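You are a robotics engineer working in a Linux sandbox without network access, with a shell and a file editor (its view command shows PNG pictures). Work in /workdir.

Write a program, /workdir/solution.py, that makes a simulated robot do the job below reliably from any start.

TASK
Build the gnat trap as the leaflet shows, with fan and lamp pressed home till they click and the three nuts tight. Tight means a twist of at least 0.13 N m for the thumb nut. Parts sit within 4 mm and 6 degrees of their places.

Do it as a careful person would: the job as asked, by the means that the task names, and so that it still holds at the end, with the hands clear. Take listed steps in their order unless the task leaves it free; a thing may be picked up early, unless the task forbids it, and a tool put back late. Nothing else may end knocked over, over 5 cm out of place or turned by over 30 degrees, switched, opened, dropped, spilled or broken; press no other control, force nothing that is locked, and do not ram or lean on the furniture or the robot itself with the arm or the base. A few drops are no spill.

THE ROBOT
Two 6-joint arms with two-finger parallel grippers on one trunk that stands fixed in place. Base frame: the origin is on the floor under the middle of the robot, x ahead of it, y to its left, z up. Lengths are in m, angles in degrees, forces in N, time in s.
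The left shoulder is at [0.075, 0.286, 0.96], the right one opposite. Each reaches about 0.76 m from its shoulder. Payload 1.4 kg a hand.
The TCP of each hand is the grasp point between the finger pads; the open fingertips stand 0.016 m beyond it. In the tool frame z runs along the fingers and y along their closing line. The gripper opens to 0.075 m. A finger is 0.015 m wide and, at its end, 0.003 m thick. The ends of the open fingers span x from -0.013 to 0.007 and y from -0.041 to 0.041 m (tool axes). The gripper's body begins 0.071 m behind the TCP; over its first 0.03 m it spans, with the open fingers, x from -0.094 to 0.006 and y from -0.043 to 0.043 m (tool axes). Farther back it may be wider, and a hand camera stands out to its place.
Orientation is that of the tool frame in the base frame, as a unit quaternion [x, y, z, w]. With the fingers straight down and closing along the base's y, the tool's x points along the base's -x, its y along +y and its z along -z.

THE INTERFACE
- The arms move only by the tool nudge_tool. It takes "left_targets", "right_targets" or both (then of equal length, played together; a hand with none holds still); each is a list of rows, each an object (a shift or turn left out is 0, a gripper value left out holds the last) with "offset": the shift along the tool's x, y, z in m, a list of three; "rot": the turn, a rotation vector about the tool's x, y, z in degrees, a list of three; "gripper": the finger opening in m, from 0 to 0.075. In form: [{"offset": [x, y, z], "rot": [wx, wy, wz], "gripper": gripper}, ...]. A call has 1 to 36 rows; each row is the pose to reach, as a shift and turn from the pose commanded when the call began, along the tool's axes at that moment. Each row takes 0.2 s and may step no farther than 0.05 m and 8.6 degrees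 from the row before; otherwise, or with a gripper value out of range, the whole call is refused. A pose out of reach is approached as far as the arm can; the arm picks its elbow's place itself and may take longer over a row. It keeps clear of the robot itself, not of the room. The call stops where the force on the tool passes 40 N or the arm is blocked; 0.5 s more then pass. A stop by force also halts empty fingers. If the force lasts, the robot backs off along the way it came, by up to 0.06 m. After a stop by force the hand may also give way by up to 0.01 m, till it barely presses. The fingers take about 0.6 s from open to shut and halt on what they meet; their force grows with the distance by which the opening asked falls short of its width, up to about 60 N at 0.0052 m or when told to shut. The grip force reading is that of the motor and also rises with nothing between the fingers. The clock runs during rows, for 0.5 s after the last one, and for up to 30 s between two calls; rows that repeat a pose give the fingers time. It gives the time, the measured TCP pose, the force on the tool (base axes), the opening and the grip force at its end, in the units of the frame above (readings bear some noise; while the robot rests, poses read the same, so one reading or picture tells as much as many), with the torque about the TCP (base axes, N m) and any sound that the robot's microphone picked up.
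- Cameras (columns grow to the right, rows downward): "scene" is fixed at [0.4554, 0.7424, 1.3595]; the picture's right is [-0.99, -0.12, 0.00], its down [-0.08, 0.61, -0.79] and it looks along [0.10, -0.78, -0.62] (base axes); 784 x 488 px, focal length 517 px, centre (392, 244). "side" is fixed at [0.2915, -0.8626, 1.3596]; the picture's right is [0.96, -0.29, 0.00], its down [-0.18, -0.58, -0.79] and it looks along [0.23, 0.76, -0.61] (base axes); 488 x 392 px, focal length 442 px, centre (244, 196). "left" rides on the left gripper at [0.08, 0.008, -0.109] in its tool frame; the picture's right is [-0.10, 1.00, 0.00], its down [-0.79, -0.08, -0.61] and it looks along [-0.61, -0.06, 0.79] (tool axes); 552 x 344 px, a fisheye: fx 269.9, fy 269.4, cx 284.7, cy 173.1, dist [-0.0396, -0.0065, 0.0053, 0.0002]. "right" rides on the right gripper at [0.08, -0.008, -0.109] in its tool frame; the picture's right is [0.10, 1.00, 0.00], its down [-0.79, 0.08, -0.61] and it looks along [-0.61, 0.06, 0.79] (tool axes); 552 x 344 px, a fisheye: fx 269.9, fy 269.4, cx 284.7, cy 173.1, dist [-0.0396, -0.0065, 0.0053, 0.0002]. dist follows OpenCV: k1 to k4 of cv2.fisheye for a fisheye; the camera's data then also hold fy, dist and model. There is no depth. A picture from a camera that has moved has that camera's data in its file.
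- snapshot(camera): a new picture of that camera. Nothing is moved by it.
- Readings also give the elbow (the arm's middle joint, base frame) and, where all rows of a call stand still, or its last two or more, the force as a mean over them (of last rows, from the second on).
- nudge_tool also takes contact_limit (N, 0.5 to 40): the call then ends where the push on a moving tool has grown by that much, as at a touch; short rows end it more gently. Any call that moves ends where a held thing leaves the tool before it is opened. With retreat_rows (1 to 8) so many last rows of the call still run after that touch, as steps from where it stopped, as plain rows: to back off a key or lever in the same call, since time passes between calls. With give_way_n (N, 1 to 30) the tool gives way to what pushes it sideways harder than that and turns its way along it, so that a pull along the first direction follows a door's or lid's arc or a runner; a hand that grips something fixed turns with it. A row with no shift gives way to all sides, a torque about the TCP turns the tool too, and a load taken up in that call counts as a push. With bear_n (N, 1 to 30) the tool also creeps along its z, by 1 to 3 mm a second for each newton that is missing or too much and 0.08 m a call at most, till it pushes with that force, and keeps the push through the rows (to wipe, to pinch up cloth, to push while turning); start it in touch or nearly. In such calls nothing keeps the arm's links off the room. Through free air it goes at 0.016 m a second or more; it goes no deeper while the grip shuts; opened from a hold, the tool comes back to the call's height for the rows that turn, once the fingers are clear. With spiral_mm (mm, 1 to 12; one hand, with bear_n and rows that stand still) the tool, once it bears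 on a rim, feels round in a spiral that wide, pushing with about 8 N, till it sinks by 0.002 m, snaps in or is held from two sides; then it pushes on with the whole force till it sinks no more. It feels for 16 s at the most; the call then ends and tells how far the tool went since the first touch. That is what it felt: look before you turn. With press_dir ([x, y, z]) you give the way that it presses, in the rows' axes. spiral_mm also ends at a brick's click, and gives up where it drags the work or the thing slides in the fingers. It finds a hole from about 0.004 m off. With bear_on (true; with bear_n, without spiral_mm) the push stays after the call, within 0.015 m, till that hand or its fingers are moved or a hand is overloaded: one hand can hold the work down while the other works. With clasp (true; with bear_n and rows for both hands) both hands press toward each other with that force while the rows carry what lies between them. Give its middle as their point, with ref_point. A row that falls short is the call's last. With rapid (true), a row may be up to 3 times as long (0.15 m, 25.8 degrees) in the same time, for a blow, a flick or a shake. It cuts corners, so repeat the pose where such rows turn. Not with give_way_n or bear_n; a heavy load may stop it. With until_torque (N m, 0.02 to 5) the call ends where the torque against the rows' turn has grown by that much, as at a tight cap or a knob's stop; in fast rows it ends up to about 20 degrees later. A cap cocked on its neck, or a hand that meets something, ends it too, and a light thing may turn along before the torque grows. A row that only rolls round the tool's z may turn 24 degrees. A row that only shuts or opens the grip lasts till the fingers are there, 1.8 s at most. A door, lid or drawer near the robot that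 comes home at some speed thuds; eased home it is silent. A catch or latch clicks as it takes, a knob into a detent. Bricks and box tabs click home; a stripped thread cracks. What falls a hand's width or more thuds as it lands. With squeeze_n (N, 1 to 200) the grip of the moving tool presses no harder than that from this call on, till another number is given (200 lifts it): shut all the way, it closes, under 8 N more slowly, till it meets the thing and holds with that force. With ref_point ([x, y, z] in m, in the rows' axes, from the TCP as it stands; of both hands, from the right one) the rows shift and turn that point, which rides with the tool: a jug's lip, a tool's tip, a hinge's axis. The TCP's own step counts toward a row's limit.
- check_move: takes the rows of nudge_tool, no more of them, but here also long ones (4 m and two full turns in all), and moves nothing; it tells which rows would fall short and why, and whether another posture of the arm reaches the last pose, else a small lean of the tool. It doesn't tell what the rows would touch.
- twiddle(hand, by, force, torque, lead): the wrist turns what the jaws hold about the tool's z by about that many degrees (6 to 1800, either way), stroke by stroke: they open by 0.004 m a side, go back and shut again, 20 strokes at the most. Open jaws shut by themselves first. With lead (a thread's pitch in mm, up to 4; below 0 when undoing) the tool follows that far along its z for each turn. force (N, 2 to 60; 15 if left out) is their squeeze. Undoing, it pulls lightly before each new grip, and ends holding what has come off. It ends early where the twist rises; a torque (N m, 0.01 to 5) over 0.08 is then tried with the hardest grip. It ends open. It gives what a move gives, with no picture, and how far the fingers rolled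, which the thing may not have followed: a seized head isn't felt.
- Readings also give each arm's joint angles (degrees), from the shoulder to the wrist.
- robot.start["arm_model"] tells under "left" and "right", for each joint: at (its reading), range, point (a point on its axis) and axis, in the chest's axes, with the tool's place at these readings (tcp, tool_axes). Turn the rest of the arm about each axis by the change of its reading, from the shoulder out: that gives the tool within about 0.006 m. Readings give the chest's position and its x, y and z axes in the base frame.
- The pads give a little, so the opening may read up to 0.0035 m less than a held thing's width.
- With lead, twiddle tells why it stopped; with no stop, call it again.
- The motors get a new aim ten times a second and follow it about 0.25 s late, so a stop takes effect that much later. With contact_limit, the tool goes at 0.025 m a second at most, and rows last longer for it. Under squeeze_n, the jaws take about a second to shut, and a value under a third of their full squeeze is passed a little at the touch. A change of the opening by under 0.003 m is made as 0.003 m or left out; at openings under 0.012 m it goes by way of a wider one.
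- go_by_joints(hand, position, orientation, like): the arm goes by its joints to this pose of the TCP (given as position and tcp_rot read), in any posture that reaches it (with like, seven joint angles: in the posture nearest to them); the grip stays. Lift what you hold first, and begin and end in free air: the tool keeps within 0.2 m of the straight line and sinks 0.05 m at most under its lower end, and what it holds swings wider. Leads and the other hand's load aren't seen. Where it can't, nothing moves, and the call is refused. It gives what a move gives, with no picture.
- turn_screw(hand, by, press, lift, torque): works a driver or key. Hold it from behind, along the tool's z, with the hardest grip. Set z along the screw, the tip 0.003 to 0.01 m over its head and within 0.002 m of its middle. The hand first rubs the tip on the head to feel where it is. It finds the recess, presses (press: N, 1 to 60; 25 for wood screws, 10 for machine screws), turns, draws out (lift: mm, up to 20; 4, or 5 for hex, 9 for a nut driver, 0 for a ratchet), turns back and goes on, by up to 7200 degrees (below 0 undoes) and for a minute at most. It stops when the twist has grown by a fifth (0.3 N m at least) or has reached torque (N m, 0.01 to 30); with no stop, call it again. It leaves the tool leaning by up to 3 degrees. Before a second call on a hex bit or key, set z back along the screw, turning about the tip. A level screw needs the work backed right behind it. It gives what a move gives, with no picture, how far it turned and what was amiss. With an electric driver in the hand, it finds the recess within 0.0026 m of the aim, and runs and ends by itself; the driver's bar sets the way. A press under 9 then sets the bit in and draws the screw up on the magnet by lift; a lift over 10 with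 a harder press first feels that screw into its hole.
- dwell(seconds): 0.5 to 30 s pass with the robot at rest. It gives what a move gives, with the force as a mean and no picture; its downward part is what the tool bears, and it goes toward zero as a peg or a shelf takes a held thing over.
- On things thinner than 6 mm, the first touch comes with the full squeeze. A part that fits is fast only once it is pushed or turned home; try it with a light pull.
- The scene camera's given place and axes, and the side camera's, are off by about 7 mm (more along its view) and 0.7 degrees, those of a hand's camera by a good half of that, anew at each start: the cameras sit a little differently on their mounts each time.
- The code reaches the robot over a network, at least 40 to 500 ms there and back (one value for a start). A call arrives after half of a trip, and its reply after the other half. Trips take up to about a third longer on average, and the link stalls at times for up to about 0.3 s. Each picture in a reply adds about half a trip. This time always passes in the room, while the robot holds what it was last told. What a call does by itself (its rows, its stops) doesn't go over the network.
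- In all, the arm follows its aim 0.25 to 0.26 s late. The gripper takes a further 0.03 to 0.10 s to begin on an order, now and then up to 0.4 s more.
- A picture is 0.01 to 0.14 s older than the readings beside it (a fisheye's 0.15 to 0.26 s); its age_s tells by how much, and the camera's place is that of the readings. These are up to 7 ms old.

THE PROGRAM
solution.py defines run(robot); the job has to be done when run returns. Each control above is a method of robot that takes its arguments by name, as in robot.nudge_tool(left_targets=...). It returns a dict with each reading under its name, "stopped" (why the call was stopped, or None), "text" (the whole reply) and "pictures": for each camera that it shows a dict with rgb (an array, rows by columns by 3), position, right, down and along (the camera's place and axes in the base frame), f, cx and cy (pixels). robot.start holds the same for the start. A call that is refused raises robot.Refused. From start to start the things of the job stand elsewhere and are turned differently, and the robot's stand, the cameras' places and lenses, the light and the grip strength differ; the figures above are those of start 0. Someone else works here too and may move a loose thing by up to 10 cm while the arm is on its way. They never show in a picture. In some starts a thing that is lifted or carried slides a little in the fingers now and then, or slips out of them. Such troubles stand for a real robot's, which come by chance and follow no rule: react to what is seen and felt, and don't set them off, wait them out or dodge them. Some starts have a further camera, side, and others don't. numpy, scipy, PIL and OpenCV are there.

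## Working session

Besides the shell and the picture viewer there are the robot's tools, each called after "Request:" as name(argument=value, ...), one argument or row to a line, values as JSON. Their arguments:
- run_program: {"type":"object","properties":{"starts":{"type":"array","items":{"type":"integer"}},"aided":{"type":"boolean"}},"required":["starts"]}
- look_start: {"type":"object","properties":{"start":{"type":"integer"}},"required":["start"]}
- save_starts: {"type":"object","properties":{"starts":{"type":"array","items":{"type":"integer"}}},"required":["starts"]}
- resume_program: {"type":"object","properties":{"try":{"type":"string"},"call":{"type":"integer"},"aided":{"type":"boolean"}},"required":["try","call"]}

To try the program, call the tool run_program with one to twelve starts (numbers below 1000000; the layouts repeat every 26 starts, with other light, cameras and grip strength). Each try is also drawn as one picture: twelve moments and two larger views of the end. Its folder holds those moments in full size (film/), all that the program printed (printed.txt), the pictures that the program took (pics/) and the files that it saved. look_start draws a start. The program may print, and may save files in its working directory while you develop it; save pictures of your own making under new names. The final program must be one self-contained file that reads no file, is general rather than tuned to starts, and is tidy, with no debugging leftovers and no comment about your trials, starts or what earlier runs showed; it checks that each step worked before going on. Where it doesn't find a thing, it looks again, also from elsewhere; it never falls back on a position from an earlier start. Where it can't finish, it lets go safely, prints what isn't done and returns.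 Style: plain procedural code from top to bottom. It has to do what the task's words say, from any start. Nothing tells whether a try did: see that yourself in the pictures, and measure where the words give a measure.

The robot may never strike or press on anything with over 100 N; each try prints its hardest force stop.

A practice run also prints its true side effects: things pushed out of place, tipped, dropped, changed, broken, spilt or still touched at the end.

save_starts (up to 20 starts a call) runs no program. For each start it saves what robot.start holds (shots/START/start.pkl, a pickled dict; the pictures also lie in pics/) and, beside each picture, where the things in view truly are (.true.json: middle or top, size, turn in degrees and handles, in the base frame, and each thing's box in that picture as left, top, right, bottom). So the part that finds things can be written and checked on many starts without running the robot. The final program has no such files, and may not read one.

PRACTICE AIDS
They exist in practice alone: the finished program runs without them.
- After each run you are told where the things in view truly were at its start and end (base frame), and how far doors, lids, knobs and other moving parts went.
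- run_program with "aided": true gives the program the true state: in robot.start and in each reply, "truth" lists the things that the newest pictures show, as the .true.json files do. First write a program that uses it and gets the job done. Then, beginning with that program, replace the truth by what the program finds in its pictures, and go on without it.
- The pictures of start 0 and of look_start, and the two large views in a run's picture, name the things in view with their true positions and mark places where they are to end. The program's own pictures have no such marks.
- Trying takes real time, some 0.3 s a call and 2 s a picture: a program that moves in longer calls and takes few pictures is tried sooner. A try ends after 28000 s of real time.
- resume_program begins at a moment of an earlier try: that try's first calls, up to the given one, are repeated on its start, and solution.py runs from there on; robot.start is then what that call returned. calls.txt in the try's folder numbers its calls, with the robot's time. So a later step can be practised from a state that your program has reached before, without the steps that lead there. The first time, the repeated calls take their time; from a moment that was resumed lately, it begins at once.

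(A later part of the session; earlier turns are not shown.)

```bash
cd /workdir; cat src/e_find.py src/f_know.py
```

```text
# ------------------------------------------------------------------------------- finding things

# Each colour's tone beside that of the table: log red/green, log blue/yellow, log brightness.
TONES = np.array([(0, 0, -0.1), (-0.16, -0.12, -0.5), (-0.04, 0.1, 0.1), (-0.03, 0.08, -1.1),
                  (0.13, -0.75, 0), (0.2, -0.35, 0.1), (-0.4, 0.65, -0.1), (0.25, 0.6, 0),
                  (-0.08, -0.33, -0.3)])
LEVELS = np.r_[1, 4:24:4, 24:200:8]
CELL = 3
RACK = (52, 75)
SIZES = [('trap', 'roof', 'duct', 'rack'), ('block', 'grid', 'cup', 'rotor'),
         ('lamp', 'lure', 'nut', 'long', 'short')]
KINDS = [kind for size in SIZES for kind in size] + ['nut', 'long', 'short'] * 2
SPACERS = ('short', 'long')
REVERSIBLE = (*SPACERS, 'nut')


def tones(view):
    red, green, blue = np.log(cv2.GaussianBlur(view['rgb'] + np.float32(8), (0, 0), 1)).transpose(2, 0, 1)
    return np.dstack([red - green, blue - (red + green) / 2, (red + green + blue) / 3])


def table_tone(views):
    found = []
    for view in views:
        pixels, shown = in_picture(view, lattice(steps(400, 700, 9), steps(-500, 500, 9), [0]))
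        found.append(sample(tones(view), pixels[shown]))
    return np.median(np.vstack(found), 0)


def paint(view, table):
    """Names each pixel's colour, given the table's tone in this camera."""
    tone = tones(view) - table.astype(np.float32)
    wooden = (norm(tone[..., :2] * [2, 1], axis=2) < 0.03) & (view['free'] > 0)
    if wooden.sum() > 3000:
        tone[..., 2] -= np.median(tone[wooden, 2])
    unlike = [(((tone - colour) * np.float32([2, 1, 0.13])) ** 2).sum(2) for colour in TONES.astype(np.float32)]
    view['colours'] = np.argmin(unlike, 0).astype(np.uint8)


def colour_votes(views):
    """For each colour and each cell of the space over the table, the percentage of views that see it there."""
    layers = []
    for height in LEVELS:
        cells = table_grid(CELL, height)
        votes = np.zeros((UNSEEN, *cells.shape[:2]))
        for view in views:
            near = np.nonzero(norm(cells - view['pose'][:3, 3], axis=2) < 560)
            pixels, shown = in_picture(view, cells[near])
            votes[(sample(view['colours'], pixels, cv2.INTER_NEAREST), *near)] += shown
        layers.append(np.uint8(100 * votes / (votes.sum(0) + 0.2)))
    return np.stack(layers, 1)


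def lies(pose):
    return pose[Z, Z] < 0.5


def postures(kind):
    """The ways in which the kind may rest on the table, each as a list of turned poses."""
    solid = SHAPES[kind]
    ways = [[spin(Z, angle) for angle in range(0, solid['fold'] if kind in ('duct', 'rack', 'block') else 1, 12)]]
    if kind in ('lamp', 'short', 'long', 'lure'):
        radius, _, length = solid['skin'].max(0)
        ways.append([spin(Z, angle) @ shift(-length / 2, 0, radius) @ spin(Y, 90)
                     for angle in range(0, 360 if kind == 'lamp' else 180, 15)])
    return ways


def tumbles(kind):
    """The ways in which the kind may rest on other things: for each tilt, its poses at all heights."""
    solid = SHAPES[kind]
    tilts = [spin(Z, angle) @ spin(Y, tilt) @ shift(0, 0, -solid['bounds'][1][Z] / 2) for tilt in (0, 15, 30, 50, 70, 90)
             for angle in range(0, 360, 30 if tilt > 15 else 60 if tilt else 360)]
    return [[shift(0, 0, height - apply(pose, solid['corners'])[:, Z].min()) @ pose for height in range(0, 170, 8)]
            for pose in tilts]


def colour_matches(kind, poses, votes, taken):
    """Poses in the free cells where the kind's colours fill its shape and end there, best first."""
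    solid = SHAPES[kind]
    skin, colours = [solid[key][solid['paint'] != UNSEEN] for key in ('skin', 'paint')]
    padded = np.pad(votes, ((0, 0), (0, 0), (40, 40), (40, 40)))

    def share(points, colours):
        probes = RANDOM.permutation(np.flatnonzero(points[:, Z] > 1))[:120]
        levels = np.abs(points[probes, 2:] - LEVELS).argmin(1)
        cells = zip(colours[probes], levels, np.rint(points[probes, :2] / CELL + 40).astype(int))
        return sum((padded[colour, level, i:, j:][:len(taken), :taken.shape[1]] for colour, level, (i, j) in cells),
                   np.uint16(0)) / np.float32(100 * len(probes))

    def score(pose):
        points = apply(pose, skin)
        edges = ConvexHull(points[:, :2]).equations
        depth = points[:, :2] @ edges[:, :2].T + edges[:, 2]
        halo, rim = points + edges[depth.argmax(1)] * [9, 9, 0], depth.max(1) > -2
        return share(points, colours) - share(halo[rim], colours[rim])

    scores = np.array([score(pose) for pose in poses])
    best = np.where(taken, 0, scores.max(0))
    peaks = np.argwhere((best == cv2.dilate(best, np.ones((13, 13)))) & (best > 0.05))
    return sorted([(best[i, j], shift(table_grid(CELL)[i, j]) @ poses[scores[:, i, j].argmax()])
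                   for i, j in peaks], key=lambda match: -match[0])


def resting_spread(pose, slide, turn, rock=1):
    """The covariance, about its own axes, of a thing that may have slid and turned on the table."""
    axes = np.kron(np.eye(2), pose[:3, :3])
    tilt = 0.05 if pose[Z, Z] > 0.9 else 1.5
    return axes.T @ np.diag([slide, slide, rock * (0.2 + tilt / 2), rock * tilt, rock * tilt, turn]) ** 2 @ axes


def settle(kind, pose, views, others, tumbled=False):
    """Brings a rough pose onto the edges in the views; also gives the share that found an edge."""
    solid = SHAPES[kind]
    views = sorted([view for view in views if in_picture(view, apply(pose, solid['skin'][::7]))[1].mean() > 0.3],
                   key=lambda view: norm((view['pose'] - pose)[:3, 3]))[:6]
    for slide in (8, 2, 1):
        if slide == 2 and kind in ('trap', 'roof', 'duct', 'rotor'):
            pose = max((pose @ spin(Z, angle) for angle in np.arange(-0.5, 0.5, 0.025) * solid['fold']),
                       key=lambda turned: sharpness(solid, turned, views, others))
        spread = np.eye(6) * (1 + slide) ** 2 if tumbled else resting_spread(pose, slide, 1 + slide)
        matrix, vector, support, count = fit(solid, pose, spread, views, others)
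        pose = pose @ screw(spread @ np.linalg.solve(np.eye(6) + matrix @ spread, vector))
    return pose, support * count / (count + 10)


def search(kinds, views, known, hints):
    """Finds things of these kinds beside the known ones, by their colours and at the hinted poses.
    Known things, hints and finds are each a kind with a pose."""
    def wanted(kind):
        return [other for other, _ in found].count(kind) < kinds.count(kind)

    def take(kind, pose):
        apart = [norm(apply(place, SHAPES[other]['skin'].mean(0)) - apply(pose, SHAPES[kind]['skin'].mean(0)))
                 for other, place in found if other != 'rack']
        if wanted(kind) and min(apart, default=99) > (15 if kind in SIZES[-1] else 40):
            found.append((kind, pose))

    def off_rack(points):
        racks = [pose for kind, pose in found if kind == 'rack'] or [shift(0, 0, 0)]
        return (np.abs(apply(inv(racks[0]), points)[..., :2]) - RACK).max(-1)

    votes, cells, found = colour_votes(views), table_grid(CELL), []
    for size in SIZES:
        bodies, doubtful = [(SHAPES[kind], pose) for kind, pose in known + found], []
        taken = np.uint8(np.hypot(cells[..., X] - 60, np.abs(cells[..., Y]) - 300) > 770)
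        for kind, pose in known + found:
            if kind != 'rack' and pose[Z, 3] < 20:
                corners = (apply(pose, SHAPES[kind]['skin']) - cells[0, 0])[:, 1::-1] / CELL
                cv2.fillConvexPoly(taken, cv2.convexHull(np.int32(np.rint(corners))), 1)
        if size is SIZES[-1]:
            # Against the orange rack, grey looks like wood.
            votes[GREY] += votes[WOOD] * (off_rack(cells) < 0)
        for kind in filter(wanted, size):
            trials = [(0.45, pose) for other, pose in hints if other == kind]
            matches = [match for poses in postures(kind) for match in colour_matches(kind, poses, votes, taken)]
            for score, pose in sorted(matches, key=lambda match: -match[0])[:4 + 10 * kinds.count(kind)]:
                off = off_rack(pose[:3, 3])
                trials += [(score, pose)] * int(off > -9) + [(score, shift(0, 0, 10) @ pose)] * int(off < 9)
            for score, pose in trials:
                if wanted(kind):
                    pose, support = settle(kind, pose, views, bodies)
                    # The gaps between the planks look much like lying spacers.
                    score = support + score / 3 - 0.1 * (kind in SPACERS and lies(pose))
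                    note('  find', kind, score, pose[:3, 3], pose[Z, Z]) if score > 0.55 else 0
                    if score > 0.85:
                        take(kind, pose)
                    elif score > 0.68:
                        doubtful.append((score, kind, pose))
        for _, kind, pose in sorted(doubtful, key=lambda find: -find[0]):
            take(kind, pose)
    for kind in filter(wanted, GRIPS):
        for pose in strays(kind, votes, views, [(SHAPES[other], place) for other, place in known + found]):
            take(kind, pose)
    return found


def strays(kind, votes, views, others):
    """The poses of parts of a kind that have fallen onto other things, best first."""
    def apart(pose):
        skin = apply(pose, SHAPES[kind]['skin'][::3])
        inside = np.min([distance(solid, apply(inv(place), skin)) for solid, place in others], 0) < -2
        return inside.mean() < 0.06 and all(norm(apply(place, solid['skin'].mean(0)) - skin.mean(0)) > 15
                                            for solid, place in others if solid is SHAPES[kind])

    nowhere = np.zeros(votes.shape[2:], bool)
    matches = sorted([match for poses in tumbles(kind) for match in colour_matches(kind, poses, votes, nowhere)[:12]],
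                     key=lambda match: -match[0])
    trials = itertools.islice(filter(apart, [pose for _, pose in matches]), 50)
    fits = sorted([settle(kind, pose, views, others, True) for pose in trials], key=lambda found: -found[1])
    note('  stray', kind, *[(round(support, 2), pose[:3, 3].round(), pose[:3, Z].round(2).tolist(), apart(pose)) for pose, support in fits[:5]])
    return [pose for pose, support in fits if support > 0.6 and apart(pose)]


def leaflet_pose(points):
    """The pose of the leaning board on which most features above the far table lie."""
    points = points[(np.abs(points - [850, 0, 170]) < [200, 650, 150]).all(1)]
    triples = RANDOM.choice(points, (500, 3))
    normals = unit(np.cross(triples[:, 1] - triples[:, 0], triples[:, 2] - triples[:, 0]))
    on = ((np.abs(np.einsum('tpi,ti->tp', points - triples[:, :1], normals)) < 3)
          & (np.abs(np.abs(normals[:, 2:]) - 0.5) < 0.2))
    best = on.sum(1).argmax()
    back = normals[best] * np.sign(normals[best, X])
    pose = spin(Z, bearing(back)) @ spin(Y, -math.degrees(math.asin(back[Z])))
    low, high = np.percentile(apply(inv(pose), points[on[best]]), (1, 99), axis=0)
    pose = pose @ shift((low + high) / 2)
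    return pose @ shift(0, 0, -pose[Z, 3] / pose[Z, Z])
# ------------------------------------------------------------------------------- what is known

# A Kalman filter holds both arms' errors and each thing's pose. A thing is 'on' the table
# (None), a hand or the base, and its pose counts from there.
ARM = {'left': slice(0, ERRORS), 'right': slice(ERRORS, 2 * ERRORS)}
BELIEF = {'errors': np.zeros(2 * ERRORS), 'spread': np.diag(np.tile(ERROR_SPREAD, 2) ** 2)}
THINGS, JOINTS, NOW = {}, {}, {}
SEATED = np.diag([0.8, 0.8, 0.5, 0.4, 0.4, 0.5]) ** 2
PADS = shift(0, 0, 10)
BACKLASH = np.array([0.08, 0, 0, 0, 0.04, 0])


def adjoint(pose):
    """Turns a small move about the pose's own axes into the same move about the world's."""
    matrix = np.kron(np.eye(2), pose[:3, :3])
    matrix[:3, 3:] = np.radians(np.cross(pose[:3, 3], pose[:3, :3].T).T)
    return matrix


def place_of(name):
    if name is None:
        return np.eye(4)
    if name in SIDE:
        return true_hand(name, JOINTS[name], BELIEF['errors'][ARM[name]])
    return place_of(THINGS[name]['on']) @ THINGS[name]['pose']


def solid_of(name):
    return SHAPES[THINGS[name]['kind']]


def family(name):
    """A thing and all that is mounted on it."""
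    return [name] + [part for other, thing in THINGS.items() if thing['on'] == name for part in family(other)]


def whole(name):
    """The solid of a thing's family."""
    tubes = []
    for part in family(name):
        pose = inv(place_of(name)) @ place_of(part)
        tubes += [(*apply(pose, [x, y, 0])[:2], inner, outer, bottom + pose[Z, 3], top + pose[Z, 3], *rest)
                  for x, y, inner, outer, bottom, top, *rest in solid_of(part)['tubes']]
    return dict(solid_of(name), tubes=np.reshape(tubes, (-1, 8)))


def gap_of(hand):
    return NOW[hand + '_finger_gap'] * 1000


def drift(name, place=true_hand):
    """How a hand or thing moves in the world for a unit of each unknown of the filter."""
    rows = np.zeros((6, len(BELIEF['spread'])))
    if name in SIDE:
        rows[:, ARM[name]] = sensitivity(place, name, JOINTS[name], BELIEF['errors'][ARM[name]])
    elif name is not None:
        rows[:, THINGS[name]['slot']] = adjoint(place_of(name))
        rows += drift(THINGS[name]['on'])
    return rows


def note_joints(hand, q):
    """Takes a new reading of the joints; the farther they have moved, the less is known of their play."""
    q = np.clip(JOINTS[hand], q - BACKLASH, q + BACKLASH)
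    slots = np.arange(2 * ERRORS)[ARM[hand]][PLAY]
    kept = math.exp(-(np.abs(q - JOINTS[hand]).max() + 0.2) / 12)
    BELIEF['errors'][slots] *= kept
    BELIEF['spread'][slots] *= kept
    BELIEF['spread'][:, slots] *= kept
    BELIEF['spread'][slots, slots] += (1 - kept ** 2) * ERROR_SPREAD[PLAY] ** 2
    JOINTS[hand] = q


def put(name, pose, on, spread):
    """Forgets where a thing was, and takes it to be at this pose on its support."""
    if name not in THINGS:
        size = len(BELIEF['spread'])
        THINGS[name] = {'kind': name.split()[0], 'slot': slice(size, size + 6)}
        BELIEF['spread'] = np.pad(BELIEF['spread'], (0, 6))
    slot = THINGS[name]['slot']
    THINGS[name].update(pose=pose, on=on)
    BELIEF['spread'][slot] = BELIEF['spread'][:, slot] = 0
    BELIEF['spread'][slot, slot] = spread


def looseness(name, slide, turn):
    """The covariance of a thing's having slid and turned by about so much on the table or between the pads."""
    if THINGS[name]['on'] is None:
        return resting_spread(THINGS[name]['pose'], slide, turn, 0)
    root = adjoint(inv(THINGS[name]['pose']) @ PADS) * [slide, slide / 4, slide, turn / 4, turn, turn / 4]
    return root @ root.T


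def loosen(name, slide, turn):
    slot = THINGS[name]['slot']
    BELIEF['spread'][slot, slot] += looseness(name, slide, turn)


def correct(rows, matrix, vector):
    """Takes in a measurement of what the rows give, as an information matrix and vector."""
    spread = BELIEF['spread']
    gain = spread @ rows.T @ inv(np.eye(len(rows)) + matrix @ rows @ spread @ rows.T)
    step = gain @ vector
    spread -= gain @ matrix @ rows @ spread
    spread[:] = (spread + spread.T) / 2
    BELIEF['errors'] += step[:2 * ERRORS]
    for thing in THINGS.values():
        thing['pose'] = thing['pose'] @ screw(step[thing['slot']])


def in_front(view, name):
    """Places a view's camera as it is now known; gives the bodies that may hide a thing from it."""
    hand = view['hand']
    view['pose'] = true_camera(hand, JOINTS[hand], BELIEF['errors'][ARM[hand]])
    away = {other: norm((place_of(other) - view['pose'])[:3, 3]) for other in THINGS}
    others = [other for other in THINGS.keys() - family(name) if away[other] < away[name] + 200]
    return ([(solid_of(other), place_of(other)) for other in others]
            + hand_bodies(place_of(OTHER[hand]), gap_of(OTHER[hand])))


def measure(view, name):
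    """Corrects the filter by a thing's edges in a view.

    Gives True or False for whether it is where it was thought to be, None if the view cannot tell.
    """
    pose, solid, others = place_of(name), whole(name), in_front(view, name)
    rows = inv(adjoint(pose)) @ (drift(name) - drift(view['hand'], true_camera))
    rows[5] *= solid['fold'] > 0
    spread = rows @ BELIEF['spread'] @ rows.T
    matrix, vector, support, count = fit(solid, pose, spread, [view], others)
    if count < 14:
        return None
    if support < 0.5 and THINGS[name]['on'] is None:
        wider = fit(solid, pose, spread + looseness(name, 6, 7), [view], others)
        if wider[2] > max(0.55, support + 0.2) and wider[3] > count / 2:
            loosen(name, 6, 7)
            matrix, vector, support, count = wider
    if support > 0.45:
        correct(rows, matrix, vector)
    return None if 0.3 < support <= 0.45 else bool(support > 0.45)


def measure_held(views, name):
    """Measures a held thing. It may have slid in the fingers, so the best of several turns is kept."""
    def recall(state):
        for table, saved in zip((BELIEF, THINGS), copy.deepcopy(state)):
            table.update(saved)

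    before, held, outcomes = copy.deepcopy((BELIEF, THINGS)), THINGS[name]['pose'], []
    guesses = [PADS @ spin(Y, angle) @ inv(PADS) @ held for angle in (0, -4, 4, -8, 8, -12, 12, -18, 18, -25, 25)]
    guesses += [held @ spin(Z, angle) for angle in (-3, 3, -6, 6, -9, 9, -12, 12) if solid_of(name)['fold'] == 120]
    for slid, guess in [(False, held)] + [(True, guess) for guess in guesses]:
        recall(before)
        THINGS[name]['pose'] = guess
        loosen(name, *(3, 3) if slid else (0.4, 0.5))
        for view in sorted(views, key=lambda view: view['hand'] != THINGS[name]['on']):
            measure(view, name)
        scores = [sharpness(solid_of(name), place_of(name), [view], in_front(view, name)) for view in views]
        moved = norm(unscrew(inv(PADS) @ THINGS[name]['pose'] @ inv(held) @ PADS))
        outcomes.append((sum(scores) - 0.15 * slid / len(views) ** 2 - 0.005 * moved, copy.deepcopy((BELIEF, THINGS))))
        outcomes[-1] += (slid, 0, scores)  # dev
    recall(max(outcomes, key=lambda outcome: outcome[0])[1])
    held_note(views, name, before, outcomes)  # dev
```

```bash
cd /workdir; cat src/g_plan.py; cat tmp/build.py tmp/hooks.py tmp/st.py tmp/sk2.py; ls runs | tail -20; ls runs/032_start66 | head -80
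```

```text
# ------------------------------------------------------------------------------- finding ways

ARM_RADIUS = 40
# Balls (x, y, z, radius) that cover the front of the plate on which the arms stand.
PLATE = np.insert(lattice((55, 95, 135), steps(-405, 405, 27), (70, 128)), 3, 34, axis=1)


def joints_to(hand, pose):
    """The joint readings that bring the hand truly to the pose; they may lie past the limits."""
    errors = BELIEF['errors'][ARM[hand]]
    aim = joints_for(hand, pose)
    q = aim - errors[OFFSET]
    for _ in range(3):
        if slack(q) > -6 and q[2] > LOWEST[2]:
            q = q + aim - joints_for(hand, true_hand(hand, q, errors))
    return q


def arm_balls(hand, q):
    """Centres of balls that cover the upper arm, and of those that cover the forearm and the wrist."""
    _, elbow, fore, wrist, _ = chain(hand, q)
    return (apply(elbow, [(0, 0, -35 * i) for i in range(10)]),
            np.vstack([apply(fore, [(-35 * i, 0, 0) for i in range(8)]),
                       apply(wrist, [(0, 0, 37), (0, 0, 0), (30, 0, 0), (55, 0, 0)])]))


def load_of(hand):
    return [(solid_of(name), thing['pose']) for name, thing in THINGS.items() if thing['on'] == hand]


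def skin_of(solid, pose):
    return np.insert(apply(pose, solid['skin']), 3, 0, axis=1)


def arm_cloud(hand, pose):
    bodies = hand_bodies(pose, gap_of(hand)) + [(solid, pose @ held) for solid, held in load_of(hand)]
    corners = np.vstack([apply(place, solid['corners'][::1 + len(solid['corners']) // 100]) for solid, place in bodies])
    balls = np.vstack(arm_balls(hand, joints_for(hand, pose)))
    return np.vstack([np.insert(balls, 3, ARM_RADIUS + 10, axis=1), np.insert(corners, 3, 15, axis=1)])


def obstacles(without=()):
    """Balls that cover the plate and the things which no hand holds."""
    return np.vstack([PLATE] + [skin_of(solid_of(name), place_of(name)) for name, thing in THINGS.items()
                                if thing['on'] not in SIDE and name not in without])


def room(hand, pose, gap, cloud, load=()):
    """The least distance of the arm and its load from the table, the obstacles and the end of
    its reach, up to 30."""
    q = joints_for(hand, pose)
    least = 30 if slack(q) > 12 else min(30, 6 * slack(joints_to(hand, pose)) - 4)
    if least < -9:
        return least
    upper, balls = arm_balls(hand, q)
    near = np.vstack([cloud.compress(cdist([apply(pose, [-10, 0, -60])], cloud[:, :3])[0] < 220, 0),
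                      np.insert(upper, 3, ARM_RADIUS + 5, axis=1)]).T.copy()
    for solid, place in hand_bodies(pose, gap) + [(solid, pose @ held) for solid, held in load]:
        low, high = np.array(solid['bounds'])[..., None]
        local = place[:3, :3].T @ near[:3] - place[:3, :3].T @ place[:3, 3:]
        around = np.flatnonzero(np.maximum(low - local, local - high).max(0) < least + near[3])
        # A fingertip may brush the table.
        least = min(least, apply(place, solid['corners'])[:, Z].min() + 2.5 * (solid is FINGER))
        if len(around):
            least = min(least, (distance(solid, local.T[around]) - near[3, around]).min())
    tall = cloud.compress(cloud[:, Z] + cloud[:, 3] > balls[:, Z].min() - ARM_RADIUS - least, 0)
    return (cdist(balls, tall[:, :3]).min(0) - tall[:, 3] - ARM_RADIUS).min(initial=least)


def way_out(hand, pose, gap, cloud, load=(), least=-2):
    """Poses that lead in straight lines from a pose among things into open space, or None.
    Plans ask for some room to spare; a move that is under way makes do with less."""
    start = room(hand, pose, gap, cloud, load)
    if start > 20:
        return [pose]
    ahead = spin(Z, bearing(pose[:3, Z] - pose[:3, X]))
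    margins = [margin for margin in (8, 4, 1, -0.5, -2) if margin >= least]
    for margin, lift, turn, rise in itertools.product(margins, (0, 15), (0, 25, -25, 60, -60), (90, 60, 35, 12)):
        if rise == 90 and (lift or turn):
            continue
        corner = shift(0, 0, lift) @ pose
        direction = (ahead @ spin(Z, turn) @ spin(Y, rise))[:3, X] * -1
        for place in between(pose, corner, 8)[:lift] + between(corner, shift(direction * 260) @ corner, 8):
            free = room(hand, place, gap, cloud, load)
            if free < min(margin, start - 0.5):
                break
            if free > 20:
                return [pose, corner, place] if lift and place[Z, 3] > corner[Z, 3] else [pose, place]
    return None


def route(hand, start, goal, gap, cloud, load=()):
    """Joint angles that lead through open space from one pose to another, or None."""
    def clear(a, b):
        shares = RANDOM.permutation(steps(0, 1, 2 / (np.abs(b - a).max() + 0.1)))
        return all(room(hand, chain(hand, a + share * (b - a))[-1], gap, cloud, load) > least for share in shares)

    def raised(pose, scale):
        inward = unit((SHOULDER[hand] - pose[:3, 3]) * [1, 1, 0])
        return shift(scale * (RANDOM.random() * UP + RANDOM.random() * inward + RANDOM.normal(0, 0.25, 3))) @ pose

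    least = min(13, room(hand, start, gap, cloud, load) - 1)
    for scale in [0] + list(np.linspace(60, 450, 300)):
        vias = [raised(pose, scale) for pose in (start, goal) if scale and RANDOM.random() < 0.8]
        stops = [joints_for(hand, pose) for pose in [start, *vias, goal]]
        if all(slack(joints_to(hand, pose)) > 3 for pose in vias) and all(map(clear, stops, stops[1:])):
            return [joints_to(hand, pose) for pose in [*vias, goal]]
    return None


def viewpoint(hand, target, gap, cloud, across=None):
    """A free pose from which the hand's camera sees the target point: steeply from above, or at
    right angles to a direction. None if there is none."""
    others = [(solid_of(name), place_of(name)) for name in THINGS if THINGS[name]['on'] not in SIDE
              and distance(solid_of(name), apply(inv(place_of(name)), target[None]))[0] > 12]
    choices = []
    for heading, pitch, away in itertools.product(range(-120, 121, 15), range(-15, 61, 15), (200, 250, 310, 380, 450)):
        axes = pointing(heading, pitch)
        sight = (axes @ CAMERA[hand])[:3, :3] @ unit(np.array([0, -0.22, 1]))
        eye = target - away * sight
        cost = away / 100 + (pitch / 30 if across is None else 4 * abs(sight @ across) + abs(pitch - 45) / 60)
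        pose = shift(eye - apply(axes, CAMERA[hand][:3, 3])) @ axes
        q = joints_for(hand, pose)
        if slack(q) > 6 and pose[Z, 3] > 110:
            choices.append((cost + (abs(q[4] - 90) + abs(q[5])) / 300, eye, pose))
    for _, eye, pose in sorted(choices, key=lambda choice: choice[0]):
        if room(hand, pose, gap, cloud) > 25 and not hidden(others, target[None], eye, 6)[0]:
            return pose
    return None
import sys,glob,base64,zlib,pickle
# build.py LAST [state.pkl] [extra.py]
src='\n\n'.join(open(f).read().strip('\n')+'\n' for f in sorted(glob.glob('/workdir/src/*.py')))
state=[a for a in sys.argv[2:] if a.endswith('.pkl')];extra=[a for a in sys.argv[2:] if a.endswith('.py')]
b=base64.b64encode(zlib.compress(open(state[0],'rb').read())).decode() if state else ''
if state: print('call',pickle.load(open(state[0],'rb'))[1])
out=src+''.join(open(e).read() for e in extra)+f'\nLAST={sys.argv[1]}\nSTATE={b!r}\n'+open('/workdir/tmp/hooks.py').read()
compile(out,'s','exec');open('/workdir/solution.py','w').write(out)
# ---- development hooks
import pickle,base64,zlib,time as _time,traceback
np.set_printoptions(precision=1,suppress=True,linewidth=200)
DEV={'n':0,'over':[],'pics':{},'t0':_time.time(),'fits':[]}
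def note(*a):
    with open('log.txt','a') as f: print('%4d'%DEV['n'],*[round(float(x),2) if isinstance(x,(float,np.floating)) else x for x in a],file=f)
class Spy:
    def __init__(s,r): s.r=r;s.start=r.start;s.Refused=r.Refused
    def __getattr__(s,k):
        def call(**a):
            r=getattr(s.r,k)(**a);DEV['n']+=1
            if k!='snapshot':
                h='left' if 'left_targets' in a else 'right'
                extra={x:y for x,y in a.items() if 'targets' not in x}
                words=[l for l in r['text'].split('\n') if not l.startswith(('left_','right_','time','chest','left joints','right joints','stops so far','hardest press'))]
                DEV.setdefault('moves',[]).append((DEV['n'],h,AIM[h],a,{x:y for x,y in r.items() if x.startswith(h+'_')}))
                note('  .',h[0],len(a.get(h+'_targets',[])),'t%.0f'%r['time'],'z%.1f'%(r[h+'_position'][2]*1000-720),'F',np.array(r[h+'_wrist_force']),'T%.2f'%r[h+'_torque'][2],'gap%.1f/%.0f'%(r[h+'_finger_gap']*1000,r[h+'_finger_force']),*extra.values(),' '.join(words)[:300])
            elif 'pictures' in r:
                DEV.setdefault('truth',{})[DEV['n']]=r.get('truth')
                DEV['pics'][DEV['n']]=cv2.imencode('.jpg',r['pictures'][a['camera']]['rgb'][...,::-1],[1,95])[1]
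            return r
        return call
_fit=fit
def fit(solid,pose,spread,views,others):
    r=_fit(solid,pose,spread,views,others);DEV['fits']=DEV['fits'][-3:]+[(r,spread,others)];return r
_measure=measure
def held_note(views,name,before,outcomes):
    best=max(outcomes,key=lambda o:o[0])
    note('  held',name.replace(' ',''),'SLID' if best[2] else '',unscrew(inv(PADS)@THINGS[name]['pose']@inv(before[1][name]['pose'])@PADS),*best[4],'| still',*outcomes[0][4])
    for view in views:
        others=in_front(view,name)
        DEV['over'].append((view['n'],view['hand'],name,visible_edges(view,solid_of(name),place_of(name),others)[0].astype(np.float16),view['pose'],place_of(name),place_of(view['hand']),gap_of(view['hand']),place_of(THINGS[name]['on'])@before[1][name]['pose'],None))
_picture=picture
def picture(*a):
    v=_picture(*a);v['n']=DEV['n'];return v
def dev_look(hand): ROBOT['robot'].snapshot(camera=hand)
def measure(view,name):
    if THINGS[name]['on'] in SIDE: return _measure(view,name)
    DEV['fits']=[];before=place_of(name);r=_measure(view,name)
    view['pose']=true_camera(view['hand'],JOINTS[view['hand']],BELIEF['errors'][ARM[view['hand']]]);out=[]
    for (M,b,sup,n),sp,others in DEV['fits']:
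        u=np.linalg.solve(np.eye(6)+M@sp,b);out+=['%.2f'%sup,n,sp@u,'chi %.0f'%(u@sp@u)]
    note('  see',view['hand'][0]+str(view['n']),name.replace(' ',''),r,*out)
    DEV['over'].append((view['n'],view['hand'],name,visible_edges(view,whole(name),place_of(name),others)[0].astype(np.float16),view['pose'],place_of(name),place_of(view['hand']),gap_of(view['hand']),before,DEV['fits'][0][1]))
    return r
_calibrate=calibrate
def calibrate(views):
    r=_calibrate(views);pickle.dump(([{k:v for k,v in w.items() if k not in('rgb','free','slopes','own')} for w in views],r),open(f"cal{DEV['n']}.pkl",'wb'));return r
def checkpoint(k):
    note('== step',k,STEPS[k][0],'real %.0f cpu %.0f'%(_time.time()-DEV['t0'],_time.process_time()))
    pickle.dump((k,DEV['n'],BELIEF,THINGS,JOINTS,{a:b for a,b in NOW.items() if a not in('pictures','truth')},AIM,{'CLICKS':CLICKS,'TURNED':TURNED},GROUND),open(f'state{k}_{DEV["n"]}.pkl','wb'))
    return k>=LAST
def restore():
    if not STATE: return 0,False
    k,DEV['n'],*ds,ground=pickle.loads(zlib.decompress(base64.b64decode(STATE)))
    for d,e in zip((BELIEF,THINGS,JOINTS,NOW,AIM),ds): d.update(e)
    CLICKS.extend(ds[5].get('CLICKS',[]));TURNED[:]=ds[5].get('TURNED',[0,0,0])
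    GROUND.extend(ground)
    return k,True
_run=run
def run(robot):
    try: _run(Spy(robot))
    except Exception: note(traceback.format_exc()[-1200:]);print(traceback.format_exc()[-200:])
    note('== end real %.0f cpu %.0f'%(_time.time()-DEV['t0'],_time.process_time()))
    pickle.dump((DEV['over'],DEV['pics']),open('over.pkl','wb'));pickle.dump(DEV.get('moves'),open('moves.pkl','wb'));pickle.dump(DEV.get('truth'),open('truth.pkl','wb'))
# usage: exec then state('027_start34','state0_40')
import sys,glob,pickle,os,time
os.makedirs('/tmp/t6',exist_ok=True);os.chdir('/tmp/t6')
os.system('cd /workdir; python3 tmp/build.py 99')
exec(compile(open('/workdir/solution.py').read(),'solution.py','exec'))
def note(*a): pass
def state(r,name):
    RUN=glob.glob('/workdir/runs/'+r+'*')[0];f=sorted(glob.glob(f'{RUN}/state{name}_*.pkl') or glob.glob(f'{RUN}/state{name}.pkl'))[-1]
    k,n,*ds,ground=pickle.load(open(f,'rb'))
    THINGS.clear()
    for d,e in zip((BELIEF,THINGS,JOINTS,NOW,AIM),ds): d.update(e)
    GROUND[:]=ground
    return STEPS[k]
def show(*names):
    for n in names or THINGS: p=place_of(n);print(n,THINGS[n]['on'],p[:3,3],'zz %.2f'%p[2,2],'b %.0f'%bearing(p[:3,2] if lies(p) else p[:3,0]))
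exec(open('/workdir/tmp/st.py').read())
state('032_start46','18_1034');n=loose('nut')[0]
cloud=obstacles([n]);G=list(good_ways(n,cloud));target=(place_of('base')@nut_seat(2),5,0)
print([(h,round(math.degrees(math.acos(-g[Z,Z])))) for _,h,g,t in G])
for place in free_places(n,24,0):
    t=time.time();a=plan('nut',G,place,cloud);W=list(ways_to_take('nut',place[0],cloud));b=plan('nut',W,target,cloud)
    print(place[0][:3,3],lies(place[0]),round(bearing(place[0][:3,Z])),a and round(a[0],1),b and round(b[0],1),sorted({round(math.degrees(math.acos(-g[Z,Z]))) for _,h,g,t in W})[:5])
032_start43
032_start45
032_start46
032_start47
032_start48
032_start57
032_start58
032_start59
032_start60
032_start62
032_start63
032_start66
m10_
m17_
m18_
m19_
m36_
m37_
m7_
m9_
cal1165.pkl
cal1226.pkl
cal1287.pkl
cal1350.pkl
cal1411.pkl
cal40.pkl
calls.txt
film
film.png
log.txt
moves.pkl
over.pkl
pics
printed.txt
solution.py
state0_40.pkl
state10_368.pkl
state11_461.pkl
state12_461.pkl
state13_496.pkl
state14_532.pkl
state15_567.pkl
state16_1165.pkl
state16_1226.pkl
state16_1287.pkl
state16_1350.pkl
state16_1411.pkl
state16_600.pkl
state16_634.pkl
state1_40.pkl
state2_72.pkl
state3_106.pkl
state4_147.pkl
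state5_199.pkl
state6_245.pkl
state7_280.pkl
state8_317.pkl
state9_335.pkl
truth.pkl
```

```bash
cd /workdir; cat tmp/lg.sh; W=190 tmp/lg.sh 032_start66 600 660 | head -90; sed -n 1,80p src/c_shapes.py
```

```text
#!/bin/bash
# lg.sh run from to [grep -v pattern]
awk -v a=$2 -v b=$3 '$1+0>=a && $1+0<=b' /workdir/runs/$1*/log.txt | sed -E 's/(left|right) joints allow.*: \[[^]]*\]//; s/ +/ /g; s/\[ /[/g; s/\. /, /g; s/-0,/0,/g; s/True/+/; s/stops so far: [0-9]+, the hardest at [0-9]+ N//; s/ , / /' | grep -vE "${4:-XXX}" | cut -c1-${W:-200}
 600 l 23 t1268 z283.3 F [0.7 0.6 0.9] T0.00 gap75.0/0 
 600 == step 16 a nut real 4389 cpu 320
 600 plan nut 12 right 52 1.2
 601 r 2 t1274 z285.4 F [0.9 0.6 1.1] T0.00 gap35.9/0 
 602 r 12 t1277 z128.5 F [-2.7 2, -0.7] T0.03 gap35.9/0 
 603 see r603 nut12 + 0.84 49 [-0.8 1.4 -0.2 0, 0.1 0, ] chi 0
 604 r 22 t1283 z63.2 F [-1.2 0, 2.1] T-0.05 gap35.9/0 
 605 see r605 nut12 + 0.96 76 [0.9 -1.6 0.6 0, -0.1 0, ] chi 1
 606 r 6 t1285 z23.9 F [0.7 0.4 1.1] T-0.02 gap35.9/0 
 607 see r607 nut12 + 0.73 81 [-0.1 0, -0.1 0, 0, 0, ] chi 0
 608 r 2 t1286 z23.9 F [-0.5 0.1 1.2] T0.00 gap35.9/0 
 609 r 2 t1288 z24.1 F [0.9 0.2 0.3] T-0.02 gap20.7/28 30 
 610 r 2 t1289 z29.7 F [1.3 -1.1 -2.1] T0.01 gap20.7/28 
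 611 held nut12 [0.3 -1.9 1.4 0.1 4, -0.2] 0.92 | still 0.92
 612 r 3 t1291 z44.7 F [1.7 -0.3 -2.2] T-0.01 gap20.7/28 
 613 r 36 t1299 z238.0 F [-4.1 -1.7 -1.3] T0.00 gap20.7/28 
 614 r 2 t1300 z232.0 F [-0.9 0.5 1, ] T-0.05 gap20.7/28 
 615 held nut12 [-0.1 0, 0.2 0.2 0.2 -0.3] 0.95 | still 0.95
 615 see r615 base + 0.68 228 [-0.9 -2.1 -0.1 -0.1 0, 0.2] chi 3
 616 l 2 t1302 z283.2 F [0.7 0.1 -0.8] T-0.02 gap75.0/0 
 617 l 22 t1307 z233.9 F [-4, 0, -0.1] T-0.01 gap75.0/0 
 618 see l618 base + 0.70 600 [-0.7 -2, -0.4 -0.1 0.1 -0.1] chi 1
 619 r 2 t1308 z226.8 F [0.3 -0.2 -0.3] T-0.01 gap20.7/28 
 620 r 2 t1309 z219.6 F [1.3 0.5 0.2] T0.00 gap20.7/28 
 622 see l621 base + 0.68 600 [-0.2 0, 0, 0, 0, 0, ] chi 0
 622 see r622 base + 0.59 243 [-0.2 0.1 0.3 0, 0, 0, ] chi 0
 622 held nut12 [-0.3 0, 0.4 0.1 0, -0.1] 0.7 1.0 | still 0.7 1.0
 622 miss [-0.6 0, 14.9 -0.2 0.4 0.1]
 623 r 3 t1313 z204.6 F [0.4 -0.3 1, ] T0.00 gap20.7/28 
 625 see l624 base + 0.67 600 [-0.1 0, 0, 0, 0, 0, ] chi 0
 625 see r625 base + 0.62 412 [-0.9 0.4 0.3 0, 0, 0.1] chi 3
 625 held nut12 [-0.3 0.1 0.5 0.1 0, -0.1] 0.64 1.0 | still 0.64 1.0
 625 miss [0, -1.2 -0.2 -0.4 0, 0.1]
 626 r 2 t1316 z204.6 F [-3, -2.1 -0.8] T0.00 gap20.7/28 
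 627 r 4 t1318 z200.8 F [1.1 0.4 2, ] T0.04 gap20.7/28 
 627 down 0.0 [1.8 0.1 1.1] 2.0
 627 thread 45
 628 r 12 t1321 z199.7 F [-6.6 -3.5 -1, ] T-0.02 gap20.6/27 
 629 r 2 t1323 z200.1 F [-0.4 -0.4 -0.9] T-0.01 gap26.5/0 
 630 r 9 t1326 z245.7 F [0.5 0.2 -0.9] T-0.06 gap26.5/0 
 632 see l631 base + 0.69 622 [-0.5 0.5 0, 0, 0, -0.1] chi 1
 632 see r632 base + 0.56 258 [0.7 -0.7 0.4 0, 0, 0, ] chi 1
 632 see l631 nut12 + 0.54 26 [0.8 0.2 -3.2 0.1 -0.4 0, ] chi 3
 632 see r632 nut12 None 0.33 60 [-0.5 0.3 -0.4 -0.3 -0.6 0, ] chi 1
 632 seen [+] [0.8 0.2 -3.2 0.1 -0.4 0, ]
 633 r 27 t1333 z281.6 F [0.8 -0.1 1.1] T-0.03 gap26.5/0 
 634 l 22 t1338 z283.7 F [0.7 0.4 1, ] T-0.01 gap75.0/0 
 634 == step 16 a nut real 4647 cpu 333
 634 plan turn nut 12 right 55 55.0 -20.0
 635 r 2 t1339 z281.5 F [-0.2 0.5 -1.5] T-0.03 gap29.6/0 
 636 l 2 t1340 z283.7 F [0.2 0.3 0.5] T0.01 gap75.0/0 
 637 l 23 t1345 z230.0 F [-0.2 1.5 -1.1] T-0.02 gap75.0/0 
 638 r 26 t1351 z240.8 F [-4.1 -0.2 -0.7] T0.00 gap29.6/0 
 639 r 5 t1353 z213.0 F [7.6 1.1 1, ] T-0.02 gap29.6/0 
 641 see l640 base + 0.65 654 [0.4 -2.5 -0.2 0, 0, -0.2] chi 1
 641 see r641 base + 0.62 584 [-0.3 1.4 1.5 0.1 -0.2 0, ] chi 2
 641 see l640 nut12 + 0.48 21 [0.7 0.4 0.4 0, 0.1 0, ] chi 1
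 641 see r641 nut12 + 0.47 80 [1.6 -1.6 0.7 -0.2 0.1 0, ] chi 13
 641 nut z 173.88 0 turn 0.2 base [626.8 -42.8] -46.12
 642 r 5 t1355 z200.8 F [-4.5 -1, -1, ] T-0.01 gap29.6/0 
 643 r 11 t1358 z197.1 F [3.5 3, 1.5] T0.02 gap19.6/32 + 35 
 644 r 10 t1361 z198.9 F [-5.3 -1.4 -0.2] T-0.01 gap29.6/0 + 
 645 r 11 t1365 z198.5 F [-9.1 -5.1 -1.5] T-0.01 gap20.7/33 + 35 
 646 r 10 t1368 z197.9 F [-9.6 -1.5 -1, ] T-0.04 gap29.8/0 + 
 647 r 11 t1372 z196.9 F [-7.4 -3.6 0.2] T0.01 gap20.6/34 + 35 
 648 r 10 t1375 z194.9 F [10.2 1, 0.6] T0.01 gap30.6/0 + 
 649 r 11 t1378 z197.2 F [-5.3 -2.3 0.9] T-0.02 gap19.4/31 + 35 
 650 r 10 t1381 z198.8 F [-5.9 -1.3 0, ] T-0.07 gap30.4/0 + 
 652 see l651 base + 0.67 639 [0, 0.8 0.1 0, 0, -0.2] chi 1
 652 see r652 base + 0.60 694 [-0.6 -1.1 0.1 -0.1 0, -0.1] chi 2
 652 see l651 nut12 None 0.00 0 [0, 0, 0, 0, 0, 0.] chi 0
 652 see r652 nut12 False 0.25 81 [0.2 -0.2 0.2 0, 0, 0, ] chi 2
 652 nut z 172.13 300.0 turn 0.28 base [627.1 -42.5] -46.4
 653 r 2 t1383 z197.4 F [-5.8 0.1 -0.8] T-0.03 gap30.4/0 
 654 r 11 t1386 z194.3 F [4.4 2.8 1.4] T0.03 gap20.7/33 + 35 
 655 r 10 t1390 z196.9 F [-5.2 -0.9 -0.1] T-0.02 gap30.8/0 + 
 656 r 11 t1393 z197.1 F [-8.2 -3.8 -1.5] T-0.01 gap20.7/33 + 35 
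 657 r 10 t1396 z196.2 F [-5.4 -1.4 -1.1] T-0.05 gap30.8/0 + 
 658 r 11 t1399 z196.5 F [-8.2 -5, -0.7] T-0.01 gap19.4/31 + 35 
 659 r 10 t1402 z196.7 F [6.6 1.3 0.6] T0.04 gap30.4/0 + 
 660 r 11 t1405 z197.0 F [-7.3 -4.1 -1, ] T0.03 gap20.1/32 + 35 
# ------------------------------------------------------------------------------- shapes

UP = np.array([0.0, 0, 1])
ROD_RING, ROD_TOP = 64, 175
WOOD, GREEN, GREY, BLACK, YELLOW, ORANGE, BLUE, VIOLET, GRASS, UNSEEN = range(10)
BLUNT, SIDES, SHARP = range(3)


def steps(low, high, step):
    return np.linspace(low, high, max(2, math.ceil((high - low) / step) + 1))


def circle(radius, step):
    """Directions round the z axis that lie about a step apart at this radius."""
    angle = np.linspace(0, 2 * math.pi, max(6, int(2 * math.pi * radius / step)), endpoint=False)
    return np.c_[np.cos(angle), np.sin(angle), 0 * angle]


def lattice(xs, ys, zs):
    return np.stack(np.meshgrid(xs, ys, zs, indexing='ij'), -1).reshape(-1, 3).astype(float)


def shape(tubes=(), boxes=(), hulls=(), lines=(), fold=0):
    """A solid that stands on its origin and repeats after a turn by fold (0: any turn).

    A tube is (distance from the axis, inner radius, outer radius, bottom, top, colour, which
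    of its edges show); off the axis there are three of it. A box is (xs, ys, zs, colour).
    """
    tubes = np.array([(*apply(spin(Z, angle), [ring, 0, 0])[:2], *rest) for ring, *rest in tubes
                      for angle in ((0, 120, 240) if ring else (0,))]).reshape(-1, 8)
    skin, hulls, lines = [np.zeros((0, 4))], list(hulls), list(lines)
    for x, y, inner, outer, bottom, top, colour, _ in tubes:
        for radius in steps(inner, outer, 6):
            for z in steps(bottom, top, 4) if radius == outer or 0 < inner == radius else (bottom, top):
                skin.append(np.insert(circle(radius, 5) * radius + [x, y, z], 3, colour, axis=1))
    for *sides, colour in boxes:
        hulls.append(lattice(*sides))
        skin.append(np.insert(lattice(*[steps(*side, 6) for side in sides]), 3, colour, axis=1))
        lines += [(a, b) for a in hulls[-1] for b in hulls[-1] if (a == b).sum() == 2 and (a < b).any()]
    skin = np.vstack(skin)
    corners = np.vstack([skin[:, :3]] + hulls)
    return {'tubes': tubes, 'lines': np.array(lines, float), 'fold': fold,
            'skin': skin[:, :3], 'paint': skin[:, 3].astype(int),
            'corners': corners[ConvexHull(corners).vertices], 'bounds': (corners.min(0), corners.max(0)),
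            'hulls': [np.unique(ConvexHull(hull).equations.round(6), axis=0) for hull in hulls]}


def path(*points):
    return list(zip(points, points[1:]))


BLADE = [(8, -4.6), (27.7, -9.6), (32.2, -7.2), (32.2, 7.2), (27.7, 9.6), (8, 4.6)]
BLADES = [[apply(spin(Z, 72 * i) @ shift(0, 0, 4.2) @ spin(X, 17), np.insert(BLADE, 2, face, axis=1))
           for face in (0.6, -0.7)] for i in range(5)]
SHAPES = {
    'base': shape([(0, 0, 82, 0, 23, GREEN, SHARP), (0, 42.5, 45.6, 24, 30, GREEN, SHARP),
                   (ROD_RING, 0, 3, 24, ROD_TOP, UNSEEN, SHARP)], fold=120),
    'roof': shape([(0, 0, 88, 0, 5, GREEN, SHARP), (0, 0, 38, 5, 10, GREEN, BLUNT),
                   (0, 0, 10.5, 12, 28, BLACK, SHARP), (0, 0, 12, 28, 33, BLACK, SHARP),
                   (ROD_RING, 0, 3.6, 0, 5, UNSEEN, SHARP)], fold=120),
    'duct': shape([(0, 38, 41, 0, 34, GREEN, SHARP), (0, 0, 11.6, 0, 11, UNSEEN, SHARP),
                   (0, 0, 1.5, 11, 20, UNSEEN, BLUNT), (ROD_RING, 3.6, 10, 0, 6, GREEN, SHARP),
                   (49, 0, 8, 0, 6, GREEN, BLUNT)], fold=120),
    'rack': shape([], [((-52, 52), (-75, 75), (0, 10), ORANGE)], fold=180),
    'block': shape([(0, 0, 7, 0, 20, UNSEEN, SHARP)], [((-25, 25), (-30, 30), (0, 20), ORANGE)], fold=180),
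    'leaflet': shape([], [((0, 40), (-235, 235), (0, 320), UNSEEN)]),
    'grid': shape([(0, 37.8, 46, 0, 9, GREY, SHARP), (0, 6.9, 13, 9, 24, GREY, SHARP),
                   (0, 13, 37.8, 7, 9, UNSEEN, BLUNT)]),
    'cup': shape([(0, 38, 41, 0, 40, GREY, SHARP), (0, 13.2, 16.6, 4, 10.5, GREY, SHARP),
                  (0, 0, 38, 0, 4, GREY, BLUNT)]),
    'rotor': shape([(0, 0, 7.7, 0, 19.5, BLUE, SHARP), (0, 8, 28, 3, 5, BLUE, BLUNT),
                    (0, 8, 32, 1, 7, UNSEEN, BLUNT)], hulls=[np.vstack(faces) for faces in BLADES],
                   lines=[line for top, _ in BLADES for line in path(*top)], fold=72),
    'lamp': shape([(0, 0, 10, 21, 40, VIOLET, SIDES), (0, 0, 6, 40, 45, VIOLET, BLUNT),
                   (0, 0, 11, 13, 21, UNSEEN, SHARP), (0, 0, 6, 0, 13, YELLOW, SHARP)]),
    'lure': shape([(0, 0, 12.5, 0, 24, YELLOW, SHARP)]),
    'nut': shape([(0, 3.3, 11, 0, 12, YELLOW, SHARP)]),
    'long': shape([(0, 3.4, 8, 0, 88, BLACK, SHARP)]),
    'short': shape([(0, 3.4, 8, 0, 44, GREY, SHARP)]),
}
```

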